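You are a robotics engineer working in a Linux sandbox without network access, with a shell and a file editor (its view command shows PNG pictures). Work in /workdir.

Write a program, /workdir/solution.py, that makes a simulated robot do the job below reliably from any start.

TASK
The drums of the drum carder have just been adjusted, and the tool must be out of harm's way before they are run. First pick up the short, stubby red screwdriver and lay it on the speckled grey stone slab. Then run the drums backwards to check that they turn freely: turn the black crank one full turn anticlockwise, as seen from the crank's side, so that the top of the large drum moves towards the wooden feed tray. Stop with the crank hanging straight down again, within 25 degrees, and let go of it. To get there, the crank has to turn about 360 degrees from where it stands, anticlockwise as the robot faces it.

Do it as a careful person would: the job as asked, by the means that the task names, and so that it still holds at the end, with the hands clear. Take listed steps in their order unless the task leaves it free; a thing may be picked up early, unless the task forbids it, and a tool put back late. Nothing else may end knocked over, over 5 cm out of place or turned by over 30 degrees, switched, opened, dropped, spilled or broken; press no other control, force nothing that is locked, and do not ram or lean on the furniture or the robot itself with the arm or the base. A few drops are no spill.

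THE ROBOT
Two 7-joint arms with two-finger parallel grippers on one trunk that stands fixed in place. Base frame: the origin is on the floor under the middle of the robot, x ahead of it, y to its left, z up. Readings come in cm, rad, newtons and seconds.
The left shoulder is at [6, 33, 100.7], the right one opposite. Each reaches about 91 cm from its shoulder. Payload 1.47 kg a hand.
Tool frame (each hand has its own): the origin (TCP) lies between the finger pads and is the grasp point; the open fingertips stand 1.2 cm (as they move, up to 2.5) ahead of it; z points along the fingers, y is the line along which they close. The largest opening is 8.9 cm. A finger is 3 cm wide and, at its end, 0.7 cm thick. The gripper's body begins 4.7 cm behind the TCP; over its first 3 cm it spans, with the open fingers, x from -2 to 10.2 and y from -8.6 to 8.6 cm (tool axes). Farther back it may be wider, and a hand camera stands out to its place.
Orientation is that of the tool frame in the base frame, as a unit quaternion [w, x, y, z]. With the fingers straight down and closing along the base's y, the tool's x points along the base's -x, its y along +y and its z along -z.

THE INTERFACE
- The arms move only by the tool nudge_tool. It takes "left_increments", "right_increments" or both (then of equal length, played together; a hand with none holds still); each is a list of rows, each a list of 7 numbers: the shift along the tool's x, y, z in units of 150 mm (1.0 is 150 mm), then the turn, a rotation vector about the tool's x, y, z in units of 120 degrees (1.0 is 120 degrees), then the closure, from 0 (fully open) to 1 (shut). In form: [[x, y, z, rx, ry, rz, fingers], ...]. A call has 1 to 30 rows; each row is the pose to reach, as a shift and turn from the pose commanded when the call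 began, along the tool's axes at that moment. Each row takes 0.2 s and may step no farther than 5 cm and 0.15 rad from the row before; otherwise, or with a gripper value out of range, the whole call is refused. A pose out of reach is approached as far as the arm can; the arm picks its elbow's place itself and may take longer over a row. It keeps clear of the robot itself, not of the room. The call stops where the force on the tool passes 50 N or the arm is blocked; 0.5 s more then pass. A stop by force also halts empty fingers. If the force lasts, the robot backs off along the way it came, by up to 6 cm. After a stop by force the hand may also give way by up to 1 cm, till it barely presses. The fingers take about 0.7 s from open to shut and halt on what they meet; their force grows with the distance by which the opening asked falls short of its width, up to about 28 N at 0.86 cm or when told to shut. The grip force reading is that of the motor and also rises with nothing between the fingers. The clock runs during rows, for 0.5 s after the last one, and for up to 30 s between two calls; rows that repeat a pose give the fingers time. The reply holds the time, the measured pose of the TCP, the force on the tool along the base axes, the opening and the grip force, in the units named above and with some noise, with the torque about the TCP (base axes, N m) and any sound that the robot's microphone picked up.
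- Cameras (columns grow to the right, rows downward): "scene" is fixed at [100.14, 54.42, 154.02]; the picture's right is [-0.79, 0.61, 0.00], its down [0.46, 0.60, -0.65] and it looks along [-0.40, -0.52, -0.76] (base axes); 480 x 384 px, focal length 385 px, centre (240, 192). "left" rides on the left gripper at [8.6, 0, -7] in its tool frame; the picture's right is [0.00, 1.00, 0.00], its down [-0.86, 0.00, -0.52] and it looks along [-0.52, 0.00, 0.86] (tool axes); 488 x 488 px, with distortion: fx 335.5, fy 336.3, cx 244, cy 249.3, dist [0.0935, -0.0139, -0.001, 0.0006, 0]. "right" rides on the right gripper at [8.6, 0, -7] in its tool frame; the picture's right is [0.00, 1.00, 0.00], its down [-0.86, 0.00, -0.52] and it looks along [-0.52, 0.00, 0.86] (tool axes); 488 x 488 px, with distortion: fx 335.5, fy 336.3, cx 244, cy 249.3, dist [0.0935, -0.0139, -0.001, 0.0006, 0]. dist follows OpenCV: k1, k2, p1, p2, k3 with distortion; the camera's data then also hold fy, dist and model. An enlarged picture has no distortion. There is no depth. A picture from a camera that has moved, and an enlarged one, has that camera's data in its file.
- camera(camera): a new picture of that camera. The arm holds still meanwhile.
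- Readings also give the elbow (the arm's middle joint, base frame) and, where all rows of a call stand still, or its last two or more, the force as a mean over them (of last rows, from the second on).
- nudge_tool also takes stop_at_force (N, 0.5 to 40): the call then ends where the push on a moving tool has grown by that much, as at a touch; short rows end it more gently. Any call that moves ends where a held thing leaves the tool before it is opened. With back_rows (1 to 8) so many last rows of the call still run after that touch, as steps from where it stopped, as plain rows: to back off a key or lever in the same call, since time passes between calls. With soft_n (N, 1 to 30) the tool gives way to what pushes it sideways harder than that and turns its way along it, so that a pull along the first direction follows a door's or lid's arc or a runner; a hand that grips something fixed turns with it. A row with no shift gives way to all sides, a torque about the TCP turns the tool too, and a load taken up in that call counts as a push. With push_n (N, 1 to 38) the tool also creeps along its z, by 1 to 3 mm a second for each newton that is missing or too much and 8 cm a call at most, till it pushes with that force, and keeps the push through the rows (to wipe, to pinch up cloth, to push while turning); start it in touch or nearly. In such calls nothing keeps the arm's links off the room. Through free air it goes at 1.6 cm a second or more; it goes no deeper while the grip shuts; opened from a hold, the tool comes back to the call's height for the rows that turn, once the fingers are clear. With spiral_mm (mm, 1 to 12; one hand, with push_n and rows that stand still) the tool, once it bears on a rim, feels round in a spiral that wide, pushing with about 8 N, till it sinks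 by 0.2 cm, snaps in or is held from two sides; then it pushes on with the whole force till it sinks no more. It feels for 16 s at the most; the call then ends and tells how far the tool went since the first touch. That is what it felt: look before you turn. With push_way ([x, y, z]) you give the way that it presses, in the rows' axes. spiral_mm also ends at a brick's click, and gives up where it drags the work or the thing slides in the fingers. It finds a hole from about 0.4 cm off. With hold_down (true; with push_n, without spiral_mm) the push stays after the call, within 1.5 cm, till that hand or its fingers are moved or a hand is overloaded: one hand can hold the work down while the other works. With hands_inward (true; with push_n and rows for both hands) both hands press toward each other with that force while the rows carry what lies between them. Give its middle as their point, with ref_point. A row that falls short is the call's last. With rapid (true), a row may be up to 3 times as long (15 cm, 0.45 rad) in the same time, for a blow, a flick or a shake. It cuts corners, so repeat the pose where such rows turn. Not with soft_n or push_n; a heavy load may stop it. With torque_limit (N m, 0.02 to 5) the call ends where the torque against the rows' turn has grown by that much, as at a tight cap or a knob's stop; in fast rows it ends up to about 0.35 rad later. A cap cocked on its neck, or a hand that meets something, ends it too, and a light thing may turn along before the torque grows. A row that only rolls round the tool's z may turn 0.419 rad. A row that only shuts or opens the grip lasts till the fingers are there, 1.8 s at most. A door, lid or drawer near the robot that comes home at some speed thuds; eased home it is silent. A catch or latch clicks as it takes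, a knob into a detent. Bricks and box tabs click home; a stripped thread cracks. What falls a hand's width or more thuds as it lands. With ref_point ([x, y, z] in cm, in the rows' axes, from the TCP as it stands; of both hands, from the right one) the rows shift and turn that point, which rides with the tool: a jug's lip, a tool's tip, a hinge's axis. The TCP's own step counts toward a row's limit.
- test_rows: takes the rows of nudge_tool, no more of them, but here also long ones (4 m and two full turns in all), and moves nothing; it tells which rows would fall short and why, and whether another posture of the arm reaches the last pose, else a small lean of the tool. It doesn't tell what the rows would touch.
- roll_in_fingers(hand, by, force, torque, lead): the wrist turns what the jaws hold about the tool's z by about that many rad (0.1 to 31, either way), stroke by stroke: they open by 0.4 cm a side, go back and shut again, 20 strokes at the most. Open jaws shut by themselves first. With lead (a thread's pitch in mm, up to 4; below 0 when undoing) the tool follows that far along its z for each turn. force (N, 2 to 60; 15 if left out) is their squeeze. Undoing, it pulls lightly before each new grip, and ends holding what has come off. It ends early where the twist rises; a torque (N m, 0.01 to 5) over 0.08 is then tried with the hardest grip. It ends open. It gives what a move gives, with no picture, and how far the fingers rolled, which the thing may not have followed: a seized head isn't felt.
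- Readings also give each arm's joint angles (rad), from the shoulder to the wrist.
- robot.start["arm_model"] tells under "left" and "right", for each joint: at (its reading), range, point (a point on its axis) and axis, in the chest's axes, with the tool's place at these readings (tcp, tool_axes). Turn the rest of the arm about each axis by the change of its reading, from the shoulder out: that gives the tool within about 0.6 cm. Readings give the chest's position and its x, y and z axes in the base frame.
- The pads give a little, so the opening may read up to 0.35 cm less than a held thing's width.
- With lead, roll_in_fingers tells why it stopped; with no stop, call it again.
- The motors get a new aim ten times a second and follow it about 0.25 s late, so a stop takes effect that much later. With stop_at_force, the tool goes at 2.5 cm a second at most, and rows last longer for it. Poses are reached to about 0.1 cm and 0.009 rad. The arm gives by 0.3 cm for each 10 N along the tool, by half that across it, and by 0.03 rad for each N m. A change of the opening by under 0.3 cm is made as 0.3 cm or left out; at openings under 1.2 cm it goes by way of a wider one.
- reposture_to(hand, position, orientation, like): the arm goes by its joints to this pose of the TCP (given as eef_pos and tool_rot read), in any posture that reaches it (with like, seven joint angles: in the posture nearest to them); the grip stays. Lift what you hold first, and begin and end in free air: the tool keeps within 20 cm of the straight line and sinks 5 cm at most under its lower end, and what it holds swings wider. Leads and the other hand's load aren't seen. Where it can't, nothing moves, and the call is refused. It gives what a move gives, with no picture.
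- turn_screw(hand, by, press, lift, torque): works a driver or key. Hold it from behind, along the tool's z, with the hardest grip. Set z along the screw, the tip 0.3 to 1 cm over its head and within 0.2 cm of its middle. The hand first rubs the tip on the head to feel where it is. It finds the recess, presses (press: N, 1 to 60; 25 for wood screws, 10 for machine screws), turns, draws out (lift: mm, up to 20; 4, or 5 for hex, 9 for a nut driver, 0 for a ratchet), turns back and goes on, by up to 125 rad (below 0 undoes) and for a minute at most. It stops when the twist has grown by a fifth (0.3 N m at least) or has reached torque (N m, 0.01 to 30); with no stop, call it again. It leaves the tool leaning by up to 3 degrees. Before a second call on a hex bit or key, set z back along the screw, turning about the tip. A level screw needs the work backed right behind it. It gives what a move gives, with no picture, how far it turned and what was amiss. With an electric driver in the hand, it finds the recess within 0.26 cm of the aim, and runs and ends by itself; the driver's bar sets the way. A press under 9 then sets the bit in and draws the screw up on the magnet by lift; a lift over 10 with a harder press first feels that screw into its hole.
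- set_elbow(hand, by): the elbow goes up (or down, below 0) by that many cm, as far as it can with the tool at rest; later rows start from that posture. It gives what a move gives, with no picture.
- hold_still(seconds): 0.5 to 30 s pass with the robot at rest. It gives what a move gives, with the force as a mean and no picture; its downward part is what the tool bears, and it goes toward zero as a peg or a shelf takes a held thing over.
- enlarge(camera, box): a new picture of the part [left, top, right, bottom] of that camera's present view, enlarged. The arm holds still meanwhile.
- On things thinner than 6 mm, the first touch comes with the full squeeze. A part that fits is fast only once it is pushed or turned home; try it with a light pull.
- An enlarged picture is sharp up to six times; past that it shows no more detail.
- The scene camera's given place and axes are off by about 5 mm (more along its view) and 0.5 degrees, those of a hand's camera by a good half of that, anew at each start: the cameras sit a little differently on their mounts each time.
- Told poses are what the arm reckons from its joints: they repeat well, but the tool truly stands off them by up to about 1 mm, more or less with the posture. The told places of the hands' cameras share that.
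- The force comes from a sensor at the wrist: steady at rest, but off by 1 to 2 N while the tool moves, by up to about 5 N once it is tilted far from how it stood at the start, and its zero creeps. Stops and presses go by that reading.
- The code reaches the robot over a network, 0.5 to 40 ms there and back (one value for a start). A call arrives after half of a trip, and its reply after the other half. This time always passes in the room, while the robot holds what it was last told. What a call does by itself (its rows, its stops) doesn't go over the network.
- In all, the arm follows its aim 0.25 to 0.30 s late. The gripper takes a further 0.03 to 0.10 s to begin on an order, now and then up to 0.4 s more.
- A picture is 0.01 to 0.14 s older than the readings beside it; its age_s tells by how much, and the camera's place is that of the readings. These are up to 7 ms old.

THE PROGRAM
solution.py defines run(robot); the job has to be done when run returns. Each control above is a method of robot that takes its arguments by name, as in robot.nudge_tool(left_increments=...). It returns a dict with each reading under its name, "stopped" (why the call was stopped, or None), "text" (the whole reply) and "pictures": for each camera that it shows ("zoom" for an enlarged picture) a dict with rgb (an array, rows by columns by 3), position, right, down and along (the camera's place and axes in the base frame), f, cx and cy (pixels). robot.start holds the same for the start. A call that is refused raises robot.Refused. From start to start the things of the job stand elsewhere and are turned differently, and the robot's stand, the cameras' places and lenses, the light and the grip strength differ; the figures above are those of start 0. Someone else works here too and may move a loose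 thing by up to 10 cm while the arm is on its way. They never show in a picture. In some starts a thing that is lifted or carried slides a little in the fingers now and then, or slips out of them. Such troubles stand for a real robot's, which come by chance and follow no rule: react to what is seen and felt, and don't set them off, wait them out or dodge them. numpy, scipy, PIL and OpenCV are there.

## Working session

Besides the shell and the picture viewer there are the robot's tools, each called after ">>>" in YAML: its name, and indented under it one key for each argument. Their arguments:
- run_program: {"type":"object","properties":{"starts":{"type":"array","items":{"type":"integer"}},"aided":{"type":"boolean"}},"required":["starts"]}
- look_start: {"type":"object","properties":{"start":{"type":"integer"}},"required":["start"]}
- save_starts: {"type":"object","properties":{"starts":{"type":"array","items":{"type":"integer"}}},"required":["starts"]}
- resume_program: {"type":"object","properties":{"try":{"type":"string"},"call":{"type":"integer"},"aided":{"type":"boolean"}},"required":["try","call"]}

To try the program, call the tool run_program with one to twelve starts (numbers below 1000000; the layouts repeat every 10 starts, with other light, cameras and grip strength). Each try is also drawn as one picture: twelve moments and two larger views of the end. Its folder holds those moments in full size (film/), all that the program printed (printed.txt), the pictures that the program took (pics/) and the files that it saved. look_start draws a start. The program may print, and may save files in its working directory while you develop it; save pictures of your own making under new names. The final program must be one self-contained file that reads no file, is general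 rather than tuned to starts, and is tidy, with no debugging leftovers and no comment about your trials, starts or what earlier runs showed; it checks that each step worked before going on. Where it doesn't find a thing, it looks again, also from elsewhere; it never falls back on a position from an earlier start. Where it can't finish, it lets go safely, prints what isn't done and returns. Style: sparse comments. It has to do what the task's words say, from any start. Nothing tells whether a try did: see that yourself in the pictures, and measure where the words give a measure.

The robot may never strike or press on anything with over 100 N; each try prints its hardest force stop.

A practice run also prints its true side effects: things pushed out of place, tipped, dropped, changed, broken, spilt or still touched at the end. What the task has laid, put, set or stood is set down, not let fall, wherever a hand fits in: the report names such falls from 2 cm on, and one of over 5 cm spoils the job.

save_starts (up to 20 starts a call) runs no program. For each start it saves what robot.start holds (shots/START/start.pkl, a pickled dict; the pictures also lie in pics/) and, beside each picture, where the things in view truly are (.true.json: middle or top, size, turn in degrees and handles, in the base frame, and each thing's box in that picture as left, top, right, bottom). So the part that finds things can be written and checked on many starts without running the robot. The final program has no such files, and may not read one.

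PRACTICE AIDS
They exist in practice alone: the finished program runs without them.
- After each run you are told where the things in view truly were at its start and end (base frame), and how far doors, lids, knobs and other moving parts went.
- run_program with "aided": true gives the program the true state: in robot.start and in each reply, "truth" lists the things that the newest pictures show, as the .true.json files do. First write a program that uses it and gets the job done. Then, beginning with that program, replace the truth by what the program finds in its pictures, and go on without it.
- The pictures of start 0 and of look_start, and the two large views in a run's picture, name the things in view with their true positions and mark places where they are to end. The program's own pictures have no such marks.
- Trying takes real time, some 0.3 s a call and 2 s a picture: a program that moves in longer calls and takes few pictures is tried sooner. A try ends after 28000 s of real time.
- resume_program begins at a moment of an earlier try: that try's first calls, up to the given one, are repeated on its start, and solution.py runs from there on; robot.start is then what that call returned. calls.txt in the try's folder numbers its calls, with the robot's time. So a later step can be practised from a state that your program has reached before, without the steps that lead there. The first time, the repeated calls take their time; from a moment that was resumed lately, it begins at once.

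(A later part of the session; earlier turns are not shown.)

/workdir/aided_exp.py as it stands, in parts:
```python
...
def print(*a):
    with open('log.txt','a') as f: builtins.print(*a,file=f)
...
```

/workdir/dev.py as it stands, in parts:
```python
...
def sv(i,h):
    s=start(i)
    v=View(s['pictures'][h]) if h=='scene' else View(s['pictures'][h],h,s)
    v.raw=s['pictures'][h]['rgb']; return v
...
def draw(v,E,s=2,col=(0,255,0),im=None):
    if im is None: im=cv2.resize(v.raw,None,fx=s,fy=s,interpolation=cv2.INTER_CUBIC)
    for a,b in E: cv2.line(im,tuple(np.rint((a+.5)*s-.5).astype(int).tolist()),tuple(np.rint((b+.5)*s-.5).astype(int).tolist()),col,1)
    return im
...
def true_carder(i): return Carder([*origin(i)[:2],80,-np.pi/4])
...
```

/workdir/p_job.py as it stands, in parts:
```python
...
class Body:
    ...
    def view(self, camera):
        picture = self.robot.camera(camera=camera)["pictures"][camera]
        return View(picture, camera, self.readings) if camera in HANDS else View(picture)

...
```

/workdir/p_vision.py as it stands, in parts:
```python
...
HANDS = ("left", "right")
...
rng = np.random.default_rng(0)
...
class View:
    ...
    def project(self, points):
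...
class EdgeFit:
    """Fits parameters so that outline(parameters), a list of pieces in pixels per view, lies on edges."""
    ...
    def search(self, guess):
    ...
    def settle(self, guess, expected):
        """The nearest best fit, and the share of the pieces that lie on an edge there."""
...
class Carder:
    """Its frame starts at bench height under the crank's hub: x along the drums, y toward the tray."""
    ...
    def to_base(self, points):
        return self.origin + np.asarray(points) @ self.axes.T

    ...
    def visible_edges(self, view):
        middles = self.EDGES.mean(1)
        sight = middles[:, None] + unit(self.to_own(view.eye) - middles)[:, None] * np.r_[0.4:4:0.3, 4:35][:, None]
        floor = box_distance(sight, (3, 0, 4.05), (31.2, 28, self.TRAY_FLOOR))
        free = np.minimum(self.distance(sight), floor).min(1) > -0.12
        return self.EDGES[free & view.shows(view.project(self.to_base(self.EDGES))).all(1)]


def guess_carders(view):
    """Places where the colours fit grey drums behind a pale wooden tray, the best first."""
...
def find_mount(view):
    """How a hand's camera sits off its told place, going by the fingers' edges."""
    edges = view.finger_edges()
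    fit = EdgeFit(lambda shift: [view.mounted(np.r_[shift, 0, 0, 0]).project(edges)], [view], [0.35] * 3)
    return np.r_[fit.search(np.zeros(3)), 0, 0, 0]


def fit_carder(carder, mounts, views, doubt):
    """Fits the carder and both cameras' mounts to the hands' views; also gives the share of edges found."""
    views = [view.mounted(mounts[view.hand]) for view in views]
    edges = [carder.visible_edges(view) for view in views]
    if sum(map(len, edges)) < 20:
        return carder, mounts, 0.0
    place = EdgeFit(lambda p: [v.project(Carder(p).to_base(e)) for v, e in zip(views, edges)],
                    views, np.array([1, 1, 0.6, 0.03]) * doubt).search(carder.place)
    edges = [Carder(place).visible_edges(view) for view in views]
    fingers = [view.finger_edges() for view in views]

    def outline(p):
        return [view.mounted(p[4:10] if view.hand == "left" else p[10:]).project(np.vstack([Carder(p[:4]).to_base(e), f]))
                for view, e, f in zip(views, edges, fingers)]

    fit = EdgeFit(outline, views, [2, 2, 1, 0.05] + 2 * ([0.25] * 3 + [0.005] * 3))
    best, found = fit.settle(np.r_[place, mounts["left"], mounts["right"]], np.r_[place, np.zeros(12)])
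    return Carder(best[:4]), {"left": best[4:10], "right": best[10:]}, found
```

```bash
cd /workdir && for s in 11 14; do echo == $s; grep -E -B3 -A3 "\] 5 q.*stopped" runs/017_start$s/log.txt | cut -c1-200; grep fit_carder runs/017_start$s/log.txt; done; echo; grep -h -B1 "held thing left" runs/0{09,10,11,12,13,14,17}_start*/log.txt | cut -c1-110; grep -h fit_carder runs/0{09,10,13,14,17}_start*/log.txt | sed 's/  */ /g' | awk '{print $(NF-3), $NF}' | tr '\n' ';'
```

```text
== 11
   23.2 l n10 [73.92  4.06 89.75] err 0.04 w 1.65 F [-1.1, -1.2, 0.6] 5 q [ 0.4  0.8 -0. ] 
view 3 left TRUE stubby [76.8, 0.7, 85.9] yaw 135.0 tilt 0 TRUE granit [70.2, 39.1, 80.8] yaw 76.0 tilt 0
fit_handle  -> (D[[76.78  0.74 85.83] own [15.3  23.3   5.93] yaw 315.1 pitch 0.0], 0.16)
   25.2 l n5 [74.08  3.65 87.59] err 0.11 w 1.65 F [-0.8, -1.2, 0.9] 5 q [ 0.4  0.9 -0. ] stopped in row 5 (left hand): the force on the tool changed by as much as was asked; the commanded pose now li
view 4 left TRUE stubby [76.8, 0.7, 85.9] yaw 135.0 tilt 0 TRUE granit [70.2, 39.1, 80.8] yaw 76.0 tilt 0
fit_handle  -> (D[[76.76  0.76 85.83] own [15.27 23.3   5.93] yaw 315.2 pitch 0.0], 0.14)
   26.8 l n4 [74.02  3.74 87.56] err 0.01 w 0.61 F [-1.2, -0.9, 0.6]  q [ 0.4  0.9 -0. ] 
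--
   46.5 l n10 [60.9  27.8  85.06] err 0.10 w 2.29 F [-1.3, -1.0, -0.2] 5 q [0.1 0.2 0. ] 
view 7 left TRUE stubby [64.9, 25.9, 81.3] yaw 155.0 tilt 120 TRUE granit [70.2, 39.1, 80.8] yaw 76.0 tilt 0
fit_handle  -> (D[[64.91 25.94 81.23] own [-10.9   32.76   1.33] yaw 335.1 pitch 0.0], 0.12)
   47.9 l n5 [61.3  27.61 82.9 ] err 1.63 w 2.29 F [-1.6, -0.2, 0.7] 5 q [0.1 0.3 0. ] stopped in row 4 (left hand): the force on the tool changed by as much as was asked; the commanded pose now lies 
view 8 left TRUE stubby [64.9, 25.9, 81.3] yaw 155.0 tilt 120 TRUE granit [70.2, 39.1, 80.8] yaw 76.0 tilt 0
fit_handle  -> (D[[64.9  25.94 81.23] own [-10.91  32.75   1.33] yaw 335.2 pitch 0.0], 0.10)
   49.5 l n5 [59.6  28.44 92.35] err 0.17 w 2.29 F [-1.5, -1.0, -0.3]  q [ 0.1  0.1 -0. ] 
fit_carder  -> (C[[49.63 -4.88 79.92] -45.10], ., 0.97)
fit_carder  -> (C[[49.5  -4.95 79.9 ] -44.94], ., 0.97)
== 14
   45.2 l n10 [80.11 25.35 84.73] err 0.03 w 3.08 F [-0.4, 0.3, 0.5] 5 q [-0.3  1.   0.4] 
view 7 left TRUE stubby [81.5, 20.3, 81.3] yaw 97.0 tilt 120 TRUE granit [81.2, 38.9, 80.8] yaw 39.0 tilt 0
fit_handle  -> (D[[81.55 20.23 81.22] own [-0.06 40.57  1.33] yaw 277.7 pitch 0.0], 0.14)
   47.0 l n5 [80.45 24.5  82.76] err 0.69 w 3.08 F [0.5, -1.9, 1.3] 5 q [-0.3  1.   0.4] stopped in row 5 (left hand): the force on the tool changed by as much as was asked; the commanded pose now lie
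view 8 left TRUE stubby [81.5, 20.3, 81.3] yaw 97.0 tilt 120 TRUE granit [81.2, 38.9, 80.8] yaw 39.0 tilt 0
fit_handle  -> (D[[81.58 20.21 81.22] own [-0.03 40.57  1.33] yaw 277.6 pitch 0.0], 0.15)
   48.9 l n4 [80.42 24.64 83.43] err 0.21 w 0.6 F [0.0, 0.2, 0.4]  q [-0.3  1.   0.4] 
fit_carder  -> (C[[52.95 -8.58 79.94] -45.07], ., 0.97)
fit_carder  -> (C[[52.94 -8.53 79.89] -44.94], ., 0.97)

plan_laying  -> ([77.19 35.15 84.88], #, D[[80.03 31.99 82.99] own [-14.5   47.7    2.98] yaw 315.6 pitch 0.0]
   19.4 l n3 [80.44 -1.97 91.54] err 0.09 w 0.0 F [-0.5, 0.3, 0.4]  stopped in row 3 (left hand): the held thi
--
slab_middle  -> [81.64 28.74 81.61]
   41.3 l n5 [77.87 32.69 86.1 ] err 0.05 w 0.0 F [-0.6, 0.1, 0.8] 8 stopped in row 5 (left hand): the held th
--
   30.4 l n13 [77.62 22.81 92.16] err 0.15 w 0.59 F [0.0, -0.4, -0.3]  q [-0.1  0.7  0.1] 
   33.2 l n12 [78.45 41.4  88.88] err 0.18 w 0.0 F [-0.2, -0.2, -0.6]  q [-0.3  0.9  0.1] stopped in row 12 (l
--
pick_up  -> True
   28.8 l n3 [77.03 -5.5  91.72] err 0.13 w 0.0 F [0.3, -0.3, -0.5]  q [0.3 1.  0.2] stopped in row 3 (left ha
--
   lift 2
   62.3 l n11 [70.05 23.91 92.08] err 19.84 w 0.0 F [-0.3, 0.4, 0.1]  q [0.3 0.9 0.1] stopped in row 1 (left h
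--
pick_up  -> True
   28.5 l n3 [80.4  -1.94 91.55] err 0.13 w 0.0 F [-1.4, 0.3, 0.7]  q [0.3 1.1 0.2] stopped in row 3 (left han
--
slab_middle  -> [54.6   7.34 81.64]
   91.6 l n5 [54.87  5.68 85.91] err 2.70 w 0.0 F [0.1, -0.1, 0.1] 8 q [0.2 0.2 0.3] stopped in row 1 (left ha
--
plan_laying  -> ([50.75 11.69 84.64], #, D[[53.17  8.32 82.97] own [-11.75  21.95   2.93] yaw 305.7 pitch 0.0]
   113.0 l n1 [50.75 11.69 88.64] err 0.11 w 0.0 F [0.0, -0.1, 0.0]  q [0.2 0.  0.2] stopped in row 1 (left ha
79.95] 0.98);79.92] 0.98);] 0.98);79.94] 0.98);80.22] 0.98);80.04] 0.97);80.03] 0.97);80.05] 0.97);80.15] 0.95);79.87] 0.93);79.94] 0.92);79.94] 0.94);80.08] 0.98);80.01] 0.96);80.03] 0.96);80.05] 0.96);79.93] 0.98);79.91] 0.98);79.96] 0.98);79.95] 0.98);79.93] 0.97);79.93] 0.98);79.72] 0.83);80.06] 0.96);80.01] 0.97);] 0.97);] 0.97);79.94] 0.98);79.93] 0.97);79.97] 0.98);79.92] 0.96);80.14] 0.97);80.03] 0.98);80.04] 0.95);80.03] 0.98);80.22] 0.98);80.01] 0.98);80.03] 0.98);79.93] 0.97);79.92] 0.98);79.93] 0.98);80.01] 0.95);80.07] 0.96);80.04] 0.91);80.08] 0.97);79.84] 0.92);79.87] 0.94);80.09] 0.96);79.96] 0.98);79.99] 0.98);80.09] 0.97);80.02] 0.97);80.01] 0.98);] 0.99);] 0.98);80.02] 0.99);79.91] 0.97);79.99] 0.97);79.97] 0.97);79.99] 0.96);79.97] 0.95);80.02] 0.95);80.07] 0.98);79.95] 0.98);80.02] 0.95);] 0.97);79.91] 0.91);79.95] 0.92);79.96] 0.97);79.99] 0.98);] 0.98);80.08] 0.97);80.05] 0.98);] 0.97);79.95] 0.97);79.97] 0.98);] 0.98);79.95] 0.97);80.01] 0.98);80.06] 0.98);79.97] 0.97);79.92] 0.94);81.31] 0.84);81.07] 0.63);81.25] 0.59);81.52] 0.85);79.92] 0.97);] 0.97);79.79] 0.95);79.83] 0.96);80.03] 0.97);79.85] 0.97);79.94] 0.97);79.89] 0.97);80.19] 0.96);80.04] 0.95);79.98] 0.95);79.92] 0.96);80.08] 0.97);79.97] 0.97);grep: runs/011_start*/log.txt: No such file or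 directory
```

>>> save_starts:
  starts: [60,61,62,63,64,65,66,67,68,69,70,71,72,73,74,75,76,77,78,79]

```text
shots/60: start.pkl, pics/000_scene.true.json, pics/000_right.true.json, pics/000_left.true.json
shots/61: start.pkl, pics/000_scene.true.json, pics/000_right.true.json, pics/000_left.true.json
shots/62: start.pkl, pics/000_scene.true.json, pics/000_right.true.json, pics/000_left.true.json
shots/63: start.pkl, pics/000_scene.true.json, pics/000_right.true.json, pics/000_left.true.json
shots/64: start.pkl, pics/000_scene.true.json, pics/000_right.true.json, pics/000_left.true.json
shots/65: start.pkl, pics/000_scene.true.json, pics/000_right.true.json, pics/000_left.true.json
shots/66: start.pkl, pics/000_scene.true.json, pics/000_right.true.json, pics/000_left.true.json
shots/67: start.pkl, pics/000_scene.true.json, pics/000_right.true.json, pics/000_left.true.json
shots/68: start.pkl, pics/000_scene.true.json, pics/000_right.true.json, pics/000_left.true.json
shots/69: start.pkl, pics/000_scene.true.json, pics/000_right.true.json, pics/000_left.true.json
shots/70: start.pkl, pics/000_scene.true.json, pics/000_right.true.json, pics/000_left.true.json
shots/71: start.pkl, pics/000_scene.true.json, pics/000_right.true.json, pics/000_left.true.json
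shots/72: start.pkl, pics/000_scene.true.json, pics/000_right.true.json, pics/000_left.true.json
shots/73: start.pkl, pics/000_scene.true.json, pics/000_right.true.json, pics/000_left.true.json
shots/74: start.pkl, pics/000_scene.true.json, pics/000_right.true.json, pics/000_left.true.json
shots/75: start.pkl, pics/000_scene.true.json, pics/000_right.true.json, pics/000_left.true.json
shots/76: start.pkl, pics/000_scene.true.json, pics/000_right.true.json, pics/000_left.true.json
shots/77: start.pkl, pics/000_scene.true.json, pics/000_right.true.json, pics/000_left.true.json
shots/78: start.pkl, pics/000_scene.true.json, pics/000_right.true.json, pics/000_left.true.json
shots/79: start.pkl, pics/000_scene.true.json, pics/000_right.true.json, pics/000_left.true.json
```

>>> save_starts:
  starts: [80,81,82,83,84,85,86,87,88,89,90,91,92,93,94,95,96,97,98,99]

```text
shots/80: start.pkl, pics/000_scene.true.json, pics/000_right.true.json, pics/000_left.true.json
shots/81: start.pkl, pics/000_scene.true.json, pics/000_right.true.json, pics/000_left.true.json
shots/82: start.pkl, pics/000_scene.true.json, pics/000_right.true.json, pics/000_left.true.json
shots/83: start.pkl, pics/000_scene.true.json, pics/000_right.true.json, pics/000_left.true.json
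shots/84: start.pkl, pics/000_scene.true.json, pics/000_right.true.json, pics/000_left.true.json
shots/85: start.pkl, pics/000_scene.true.json, pics/000_right.true.json, pics/000_left.true.json
shots/86: start.pkl, pics/000_scene.true.json, pics/000_right.true.json, pics/000_left.true.json
shots/87: start.pkl, pics/000_scene.true.json, pics/000_right.true.json, pics/000_left.true.json
shots/88: start.pkl, pics/000_scene.true.json, pics/000_right.true.json, pics/000_left.true.json
shots/89: start.pkl, pics/000_scene.true.json, pics/000_right.true.json, pics/000_left.true.json
shots/90: start.pkl, pics/000_scene.true.json, pics/000_right.true.json, pics/000_left.true.json
shots/91: start.pkl, pics/000_scene.true.json, pics/000_right.true.json, pics/000_left.true.json
shots/92: start.pkl, pics/000_scene.true.json, pics/000_right.true.json, pics/000_left.true.json
shots/93: start.pkl, pics/000_scene.true.json, pics/000_right.true.json, pics/000_left.true.json
shots/94: start.pkl, pics/000_scene.true.json, pics/000_right.true.json, pics/000_left.true.json
shots/95: start.pkl, pics/000_scene.true.json, pics/000_right.true.json, pics/000_left.true.json
shots/96: start.pkl, pics/000_scene.true.json, pics/000_right.true.json, pics/000_left.true.json
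shots/97: start.pkl, pics/000_scene.true.json, pics/000_right.true.json, pics/000_left.true.json
shots/98: start.pkl, pics/000_scene.true.json, pics/000_right.true.json, pics/000_left.true.json
shots/99: start.pkl, pics/000_scene.true.json, pics/000_right.true.json, pics/000_left.true.json
```

```bash
cd /workdir && cat tr.py | head -30; cat > t30.py <<'EOF'
import os; os.environ['OMP_NUM_THREADS']='1'; os.environ['OPENBLAS_NUM_THREADS']='1'
from dev import *
import p_vision, sys, time
from multiprocessing import Pool
cv2.setNumThreads(1)
def job(x):
    i,seed=x; p_vision.rng=np.random.default_rng(seed); t=time.time()
    c=true_carder(i); scene=sv(i,'scene'); views=[sv(i,h) for h in HANDS]
    mounts={v.hand:find_mount(v) for v in views}
    g=next(guess_carders(scene)); f,m,found=fit_carder(g,mounts,views,1.5)
    return i,seed,g.place-c.place,f.place-c.place,found,time.time()-t
if __name__=='__main__':
    with Pool(2) as p: R=p.map(job,[(i,s) for i in range(100) for s in (0,1,2)])
    np.set_printoptions(precision=2,suppress=True)
    E=np.array([r[3] for r in R]); F=np.array([r[4] for r in R]); G=np.array([r[2] for r in R])
    print('guess',G.mean(0),G.std(0),'fit',E.mean(0),E.std(0),np.mean([r[5] for r in R]))
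    for r in R:
        if r[4]<0.9 or abs(r[3][:3]).max()>0.4: print(*r)
EOF
time python3 t30.py; python3 -c "
import cv2,numpy as np
cv2.imwrite('/workdir/v/s10.png',np.hstack([cv2.resize(cv2.imread(f'/workdir/runs/017_start10/pics/000_{h}.png'),(488,488) if h!='scene' else (610,488)) for h in ('left','right','scene')]))"
```

```text
import json,pickle,numpy as np
def truth(i):
    d={}
    for c in ('left','right','scene'):
        for t in json.load(open(f'shots/{i}/pics/000_{c}.true.json'))['things']:
            d[t['name']]=t
    return d
def start(i): return pickle.load(open(f'shots/{i}/start.pkl','rb'))
guess [-0.37  0.64  0.   -0.01] [0.95 1.12 0.   0.02] fit [-0.13  0.06  0.06  0.  ] [0.65 0.45 0.19 0.  ] 0.2042105460166931
10 0 [ 0.96 -0.96  0.   -0.01] [0.12 0.05 1.31 0.  ] 0.839572192513369 0.2047290802001953
10 1 [ 0.96 -0.77  0.   -0.01] [-0.53 -0.22  0.51  0.01] 0.9629629629629629 0.21334600448608398
10 2 [ 0.93 -1.08  0.   -0.01] [0.08 0.05 1.42 0.  ] 0.8351648351648352 0.19504523277282715
29 0 [-0.98  1.17  0.   -0.01] [-0.73  0.21  0.61  0.  ] 0.914572864321608 0.20373964309692383
29 1 [-0.98  1.15  0.   -0.01] [-0.73  0.26  0.67  0.  ] 0.8984771573604061 0.20027518272399902
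29 2 [-0.86  1.    0.   -0.  ] [-0.73  0.27  0.68  0.  ] 0.9035532994923858 0.21443581581115723
53 1 [-0.37  1.27  0.    0.  ] [-0.08 -0.12  0.1  -0.  ] 0.8273809523809523 0.19476914405822754
53 2 [-0.42  1.43  0.   -0.  ] [-0.08 -0.12  0.1  -0.  ] 0.8273809523809523 0.2029407024383545
58 0 [-1.82 -1.6   0.   -0.02] [-0.45  0.22  0.41  0.  ] 0.9906542056074766 0.17932486534118652
61 0 [-5.54 -1.97  0.    0.05] [-6.39 -0.34  0.64 -0.01] 0.7733333333333333 0.19321036338806152
61 1 [-4.93 -2.35  0.    0.04] [-3.8  -2.96  0.59 -0.  ] 0.8238993710691824 0.20283269882202148
61 2 [-5.17 -2.36  0.    0.05] [-4.55 -2.42  0.05  0.05] 0.6855345911949685 0.187727689743042
68 0 [-4.3   3.84  0.    0.  ] [-2.86  3.26 -0.37 -0.  ] 0.7230769230769231 0.18103432655334473
68 1 [-4.44  3.8   0.    0.  ] [-4.58  4.15  0.37 -0.01] 0.734375 0.1835641860961914
68 2 [-4.48  3.74  0.    0.01] [-4.56  4.16  0.34 -0.01] 0.7265625 0.1946423053741455
82 0 [-0.04  1.73  0.   -0.03] [ 0.29  0.39 -0.03  0.  ] 0.8597560975609756 0.2035963535308838
82 1 [-0.15  1.94  0.   -0.04] [ 0.26  0.38 -0.02  0.  ] 0.8511904761904762 0.2033858299255371
82 2 [-0.15  2.07  0.   -0.04] [ 0.29  0.39 -0.03  0.  ] 0.8597560975609756 0.20900273323059082
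84 0 [-0.11  2.    0.   -0.07] [-0.64  0.21  0.57 -0.  ] 0.9451219512195121 0.1950819492340088
84 1 [-0.43  1.8   0.   -0.06] [-0.63  0.23  0.59 -0.  ] 0.9451219512195121 0.2064347267150879
84 2 [-0.39  1.47  0.   -0.04] [-0.63  0.24  0.6  -0.  ] 0.9451219512195121 0.20148706436157227
92 0 [-0.77  1.06  0.   -0.01] [-0.35  0.31  0.48  0.  ] 0.8811881188118812 0.2227332592010498
92 1 [-0.75  0.85  0.   -0.  ] [-0.34  0.31  0.47  0.  ] 0.8811881188118812 0.21650266647338867
92 2 [-0.69  1.04  0.   -0.01] [-0.35  0.31  0.47  0.  ] 0.8762376237623762 0.22420167922973633
real	0m31.581s
user	0m55.921s
sys	0m5.281s
```

View /workdir/v/s10.png

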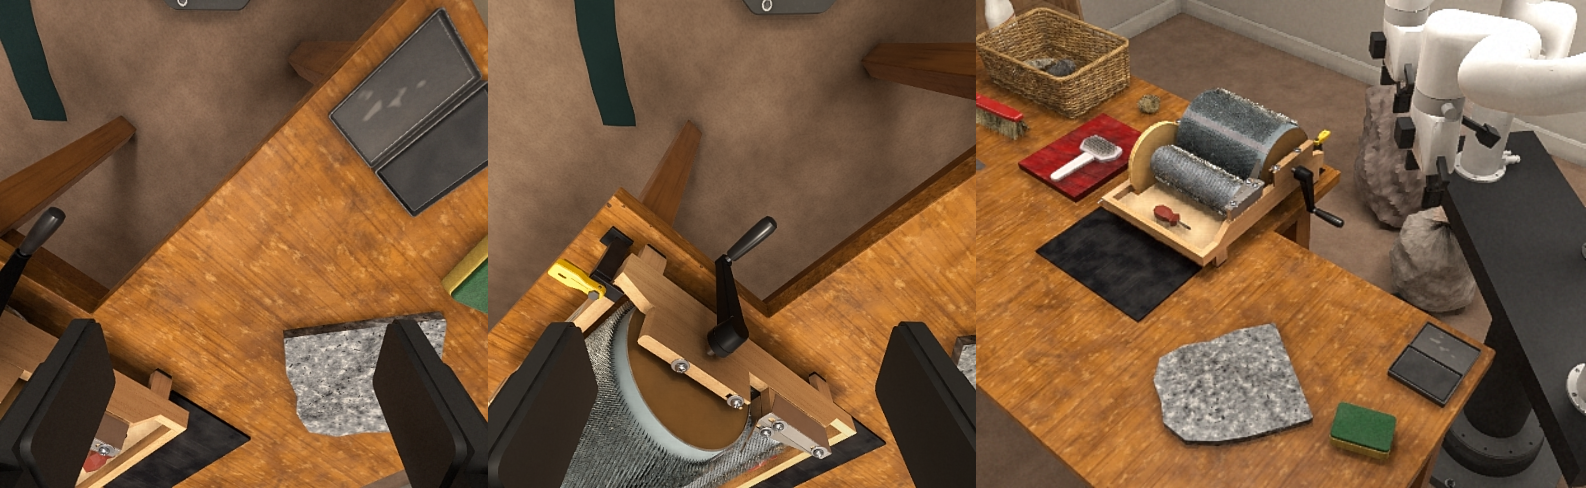

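```bash
cd /workdir && cat > t31.py <<'EOF'
import os; os.environ['OMP_NUM_THREADS']='1'; os.environ['OPENBLAS_NUM_THREADS']='1'
from dev import *
import p_vision, sys, time
from multiprocessing import Pool
cv2.setNumThreads(1)
def scene_fit(guess,view,doubt):
    spread=np.array([1,1,0.1,0.03])*doubt
    edges=guess.visible_edges(view)
    fit=EdgeFit(lambda p:[view.project(Carder(p).to_base(edges))],[view],spread)
    place=fit.search(guess.place)
    edges=Carder(place).visible_edges(view)
    return fit.settle(place,place)+(len(edges),)
def job(x):
    i,seed=x; rng=p_vision.rng=np.random.default_rng(seed); t=time.time()
    c=true_carder(i); scene=sv(i,'scene'); out=[]
    for g in guess_carders(scene):
        for k in range(4):
            p,f,n=scene_fit(Carder(g.place+(k>0)*rng.normal(size=4)*[2.5,2.5,0,0.04]),scene,2); out.append(np.r_[p-c.place,f,n])
    return i,np.array(out),time.time()-t
if __name__=='__main__':
    with Pool(2) as p: R=p.map(job,[(i,0) for i in range(100)])
    np.set_printoptions(precision=2,suppress=True,linewidth=200)
    B=np.array([o[o[:,4].argmax()] for i,o,t in R]); print(B.mean(0),B.std(0),B[:,4].min(),np.mean([r[2] for r in R]))
    for i,o,t in R:
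        e=np.linalg.norm(o[:,:2],axis=1); good=e<2.5
        if o[good,4].max(initial=0)-o[~good,4].max(initial=0)<0.08 or good.sum()<3: print(i,good.sum(),o[o[:,4].argmax()],o[good,4].max(initial=0),o[~good,4].max(initial=0))
EOF
time python3 t31.py
```

```text
[  0.14   0.33   0.07  -0.     0.93 145.23] [ 0.71  0.82  0.17  0.01  0.03 16.76] 0.7890625 0.6267274117469788
9 8 [  0.59   0.15   0.08   0.     0.91 153.  ] 0.9084967320261438 0.8355263157894737
18 7 [ -0.27   0.47   0.24   0.01   0.93 151.  ] 0.9337748344370861 0.8675496688741722
19 6 [  0.38   1.51   0.01  -0.01   0.93 121.  ] 0.9338842975206612 0.9098360655737705
20 7 [  1.22  -0.12  -0.03   0.01   0.92 154.  ] 0.922077922077922 0.8896103896103896
24 7 [ -0.06  -0.52   0.07  -0.     0.89 117.  ] 0.8888888888888888 0.819672131147541
29 7 [  0.4    2.09   0.01  -0.     0.97 159.  ] 0.9685534591194969 0.9308176100628931
39 8 [  3.17   2.9    0.03   0.     0.96 159.  ] 0.89937106918239 0.9559748427672956
46 10 [ -0.5    1.24  -0.28  -0.     0.93 116.  ] 0.9310344827586207 0.8909090909090909
53 8 [  0.1    1.18   0.19  -0.     0.97 159.  ] 0.9685534591194969 0.9119496855345912
57 0 [  0.82   2.6   -0.05  -0.01   0.92 152.  ] 0.0 0.9210526315789473
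58 8 [ 0.29 -0.37  0.07 -0.01  0.98 89.  ] 0.9775280898876404 0.9166666666666666
59 11 [ -0.47   1.     0.12  -0.01   0.89 152.  ] 0.8881578947368421 0.8618421052631579
81 6 [ -0.     0.94  -0.04  -0.01   0.97 159.  ] 0.9685534591194969 0.9622641509433962
84 6 [ -0.59   0.29   0.01   0.     0.94 159.  ] 0.9433962264150944 0.9371069182389937
88 6 [  1.43   1.27  -0.14  -0.     0.93 137.  ] 0.927007299270073 0.8978102189781022
93 7 [  1.6   -1.47   0.17   0.01   0.97 124.  ] 0.967741935483871 0.926829268292683
real	0m32.970s
user	1m0.602s
sys	0m1.594s
```

```bash
cd /workdir && sed -i 's/np.array(\[1, 1, 0.6, 0.03\]) \* doubt/[doubt, doubt, 0.25, 0.03 * doubt]/; s/EdgeFit(outline, views, \[2, 2, 1, 0.05\]/EdgeFit(outline, views, [2, 2, 0.3, 0.05]/' p_vision.py && grep -n "0.03 \* doubt\|2, 2, 0.3" p_vision.py && cat > t32.py <<'EOF'
import os; os.environ['OMP_NUM_THREADS']='1'; os.environ['OPENBLAS_NUM_THREADS']='1'
from dev import *
import p_vision, sys, time
from multiprocessing import Pool
cv2.setNumThreads(1)
def job(x):
    i,seed=x; rng=p_vision.rng=np.random.default_rng(seed); t=time.time()
    c=true_carder(i); scene=sv(i,'scene'); out=[]; views=[sv(i,h) for h in HANDS]
    mounts={v.hand:find_mount(v) for v in views}
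    for g in guess_carders(scene):
        for k in range(7):
            f,m,found=fit_carder(Carder(g.place+(k>0)*rng.normal(size=4)*[2.5,2.5,0,0.04]),mounts,views,1.5)
            out.append(np.r_[f.place-c.place,found,sum(len(f.visible_edges(v)) for v in views)])
    return i,np.array(out),time.time()-t
if __name__=='__main__':
    with Pool(2) as p: R=p.map(job,[(i,0) for i in range(100)])
    np.set_printoptions(precision=2,suppress=True,linewidth=200)
    B=np.array([o[o[:,4].argmax()] for i,o,t in R]); print(B.mean(0),B.std(0),B[:,4].min(),np.mean([r[2] for r in R]))
    for i,o,t in R:
        e=np.linalg.norm(o[:,:3],axis=1); good=e<0.9
        if o[good,4].max(initial=0)-o[~good,4].max(initial=0)<0.08 or good.sum()<4 or o[:,4].max()<0.9: print(i,good.sum(),o[o[:,4].argmax()],o[~good][o[~good,4].argmax()])
EOF
time python3 t32.py
```

```text
322:                    views, [doubt, doubt, 0.25, 0.03 * doubt]).search(carder.place)
330:    fit = EdgeFit(outline, views, [2, 2, 0.3, 0.05] + 2 * ([0.25] * 3 + [0.005] * 3))
[ -0.01   0.03   0.02   0.     0.97 132.1 ] [ 0.09  0.08  0.13  0.    0.02 31.83] 0.8333333333333334 1.8437598609924317
8 6 [ -0.12  -0.06  -0.03  -0.     0.96 122.  ] [ -1.57   0.75   0.53  -0.02   0.91 125.  ]
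10 2 [  0.26   0.04   0.95   0.01   0.83 146.  ] [  0.26   0.04   0.95   0.01   0.83 146.  ]
11 11 [ 0.14  0.12 -0.09 -0.    0.97 80.  ] [-1.21  1.02  0.52 -0.02  0.92 91.  ]
13 9 [ -0.05  -0.05  -0.01   0.     0.97 147.  ] [ -1.63   0.58   0.46  -0.01   0.9  149.  ]
34 11 [-0.09 -0.01 -0.06 -0.    0.95 48.  ] [-4.64  0.26  0.55  0.01  0.89 53.  ]
53 9 [  0.05  -0.12  -0.04  -0.     0.98 141.  ] [ -0.76  -0.74   0.19  -0.01   0.91 139.  ]
61 1 [ -0.08   0.08   0.09  -0.     0.97 130.  ] [ -2.7    2.88  -0.1    0.01   0.84 126.  ]
66 7 [ 0.07  0.05 -0.09  0.    0.98 77.  ] [ 0.97  0.94 -0.05  0.01  0.92 65.  ]
68 2 [ -0.11   0.11   0.09  -0.01   0.96 105.  ] [ -3.57  -3.07   0.3   -0.01   0.8  127.  ]
75 5 [  0.01   0.03  -0.02  -0.     0.98 131.  ] [ -0.96   0.63   0.45  -0.01   0.9  139.  ]
real	1m35.785s
user	3m1.344s
sys	0m1.630s
```

```bash
cd /workdir && cat > t33.py <<'EOF'
from dev import *
import p_vision
np.set_printoptions(precision=2,suppress=True,linewidth=200)
i=10; c=true_carder(i); views=[sv(i,h) for h in HANDS]
for seed in range(6):
    p_vision.rng=np.random.default_rng(seed)
    mounts={v.hand:find_mount(v) for v in views}
    f,m,found=fit_carder(c,mounts,views,0.5)
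    print(mounts['left'][:3],mounts['right'][:3],f.place-c.place,round(found,2),m['left'][:3],m['right'][:3])
# spread of find_mount over seeds on all starts
for i in range(100):
    for h in HANDS:
        v=sv(i,h); M=[]
        for seed in range(4):
            p_vision.rng=np.random.default_rng(seed); M.append(find_mount(v)[:3])
        M=np.array(M)
        if np.ptp(M,axis=0).max()>0.15 or abs(M).max()>0.6: print(i,h,M.ravel())
EOF
time python3 t33.py
```

```text
[0.03 0.03 0.22] [-0.42 -0.1  -0.33] [ 0.58 -0.64  0.56  0.  ] 0.75 [0.03 0.03 0.23] [-0.36 -0.08 -0.2 ]
[0.05 0.03 0.22] [ 0.24 -0.43  0.35] [-0.48 -0.25  0.43  0.01] 0.96 [0.02 0.18 0.2 ] [ 0.26 -0.5   0.37]
[0.03 0.03 0.22] [-0.42 -0.1  -0.54] [0.   0.33 0.17 0.01] 0.65 [0.03 0.   0.22] [-0.38 -0.07 -0.35]
[0.04 0.04 0.23] [ 0.26 -0.42  0.36] [-0.45 -0.25  0.42  0.01] 0.95 [0.02 0.17 0.2 ] [ 0.25 -0.5   0.38]
[0.02 0.03 0.22] [ 0.26 -0.42  0.36] [-0.49 -0.25  0.45  0.01] 0.96 [0.02 0.17 0.2 ] [ 0.26 -0.5   0.37]
[0.04 0.04 0.22] [ 0.26 -0.42  0.36] [-0.49 -0.24  0.44  0.01] 0.95 [0.02 0.18 0.2 ] [ 0.25 -0.5   0.38]
2 right [-0.49 -0.1   0.64 -0.5  -0.11  0.64 -0.49 -0.1   0.64 -0.5  -0.11  0.64]
5 right [-0.61 -0.04  0.18 -0.61 -0.04  0.17 -0.61 -0.04  0.18 -0.61 -0.04  0.18]
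10 right [ 0.25 -0.43  0.35  0.05 -0.33 -0.39  0.26 -0.42  0.36 -0.41 -0.09 -0.34]
76 left [-0.35  0.13  0.61 -0.35  0.14  0.6  -0.35  0.13  0.6  -0.35  0.14  0.61]
82 left [-0.45 -0.18 -0.14 -0.45 -0.18 -0.11 -0.45 -0.18 -0.14 -0.48 -0.2   1.07]
84 right [ 0.66  0.42 -0.21  0.66  0.42 -0.21  0.65  0.42 -0.22  0.65  0.42 -0.22]
86 left [-0.37 -0.07  0.74 -0.36 -0.07  0.74 -0.35 -0.07  0.74 -0.35 -0.07  0.74]
92 left [-0.61 -0.22  0.73 -0.61 -0.22  0.74 -0.61 -0.22  0.73 -0.6  -0.22  0.72]
real	0m5.969s
user	0m6.594s
sys	0m0.070s
```

```bash
cd /workdir && cat > t34.py <<'EOF'
from dev import *
ims=[]
for i in (61,68):
    v=sv(i,'scene'); c=true_carder(i); g=next(guess_carders(v))
    im=draw(v,v.project(c.to_base(Carder.EDGES)),s=2); im=draw(v,v.project(g.to_base(Carder.EDGES)),col=(255,0,0),im=im); ims.append(im)
cv2.imwrite('v/g.png',cv2.resize(np.hstack(ims),None,fx=0.75,fy=0.75,interpolation=cv2.INTER_AREA)[...,::-1])
EOF
python3 t34.py
```

```text
(no output)
```

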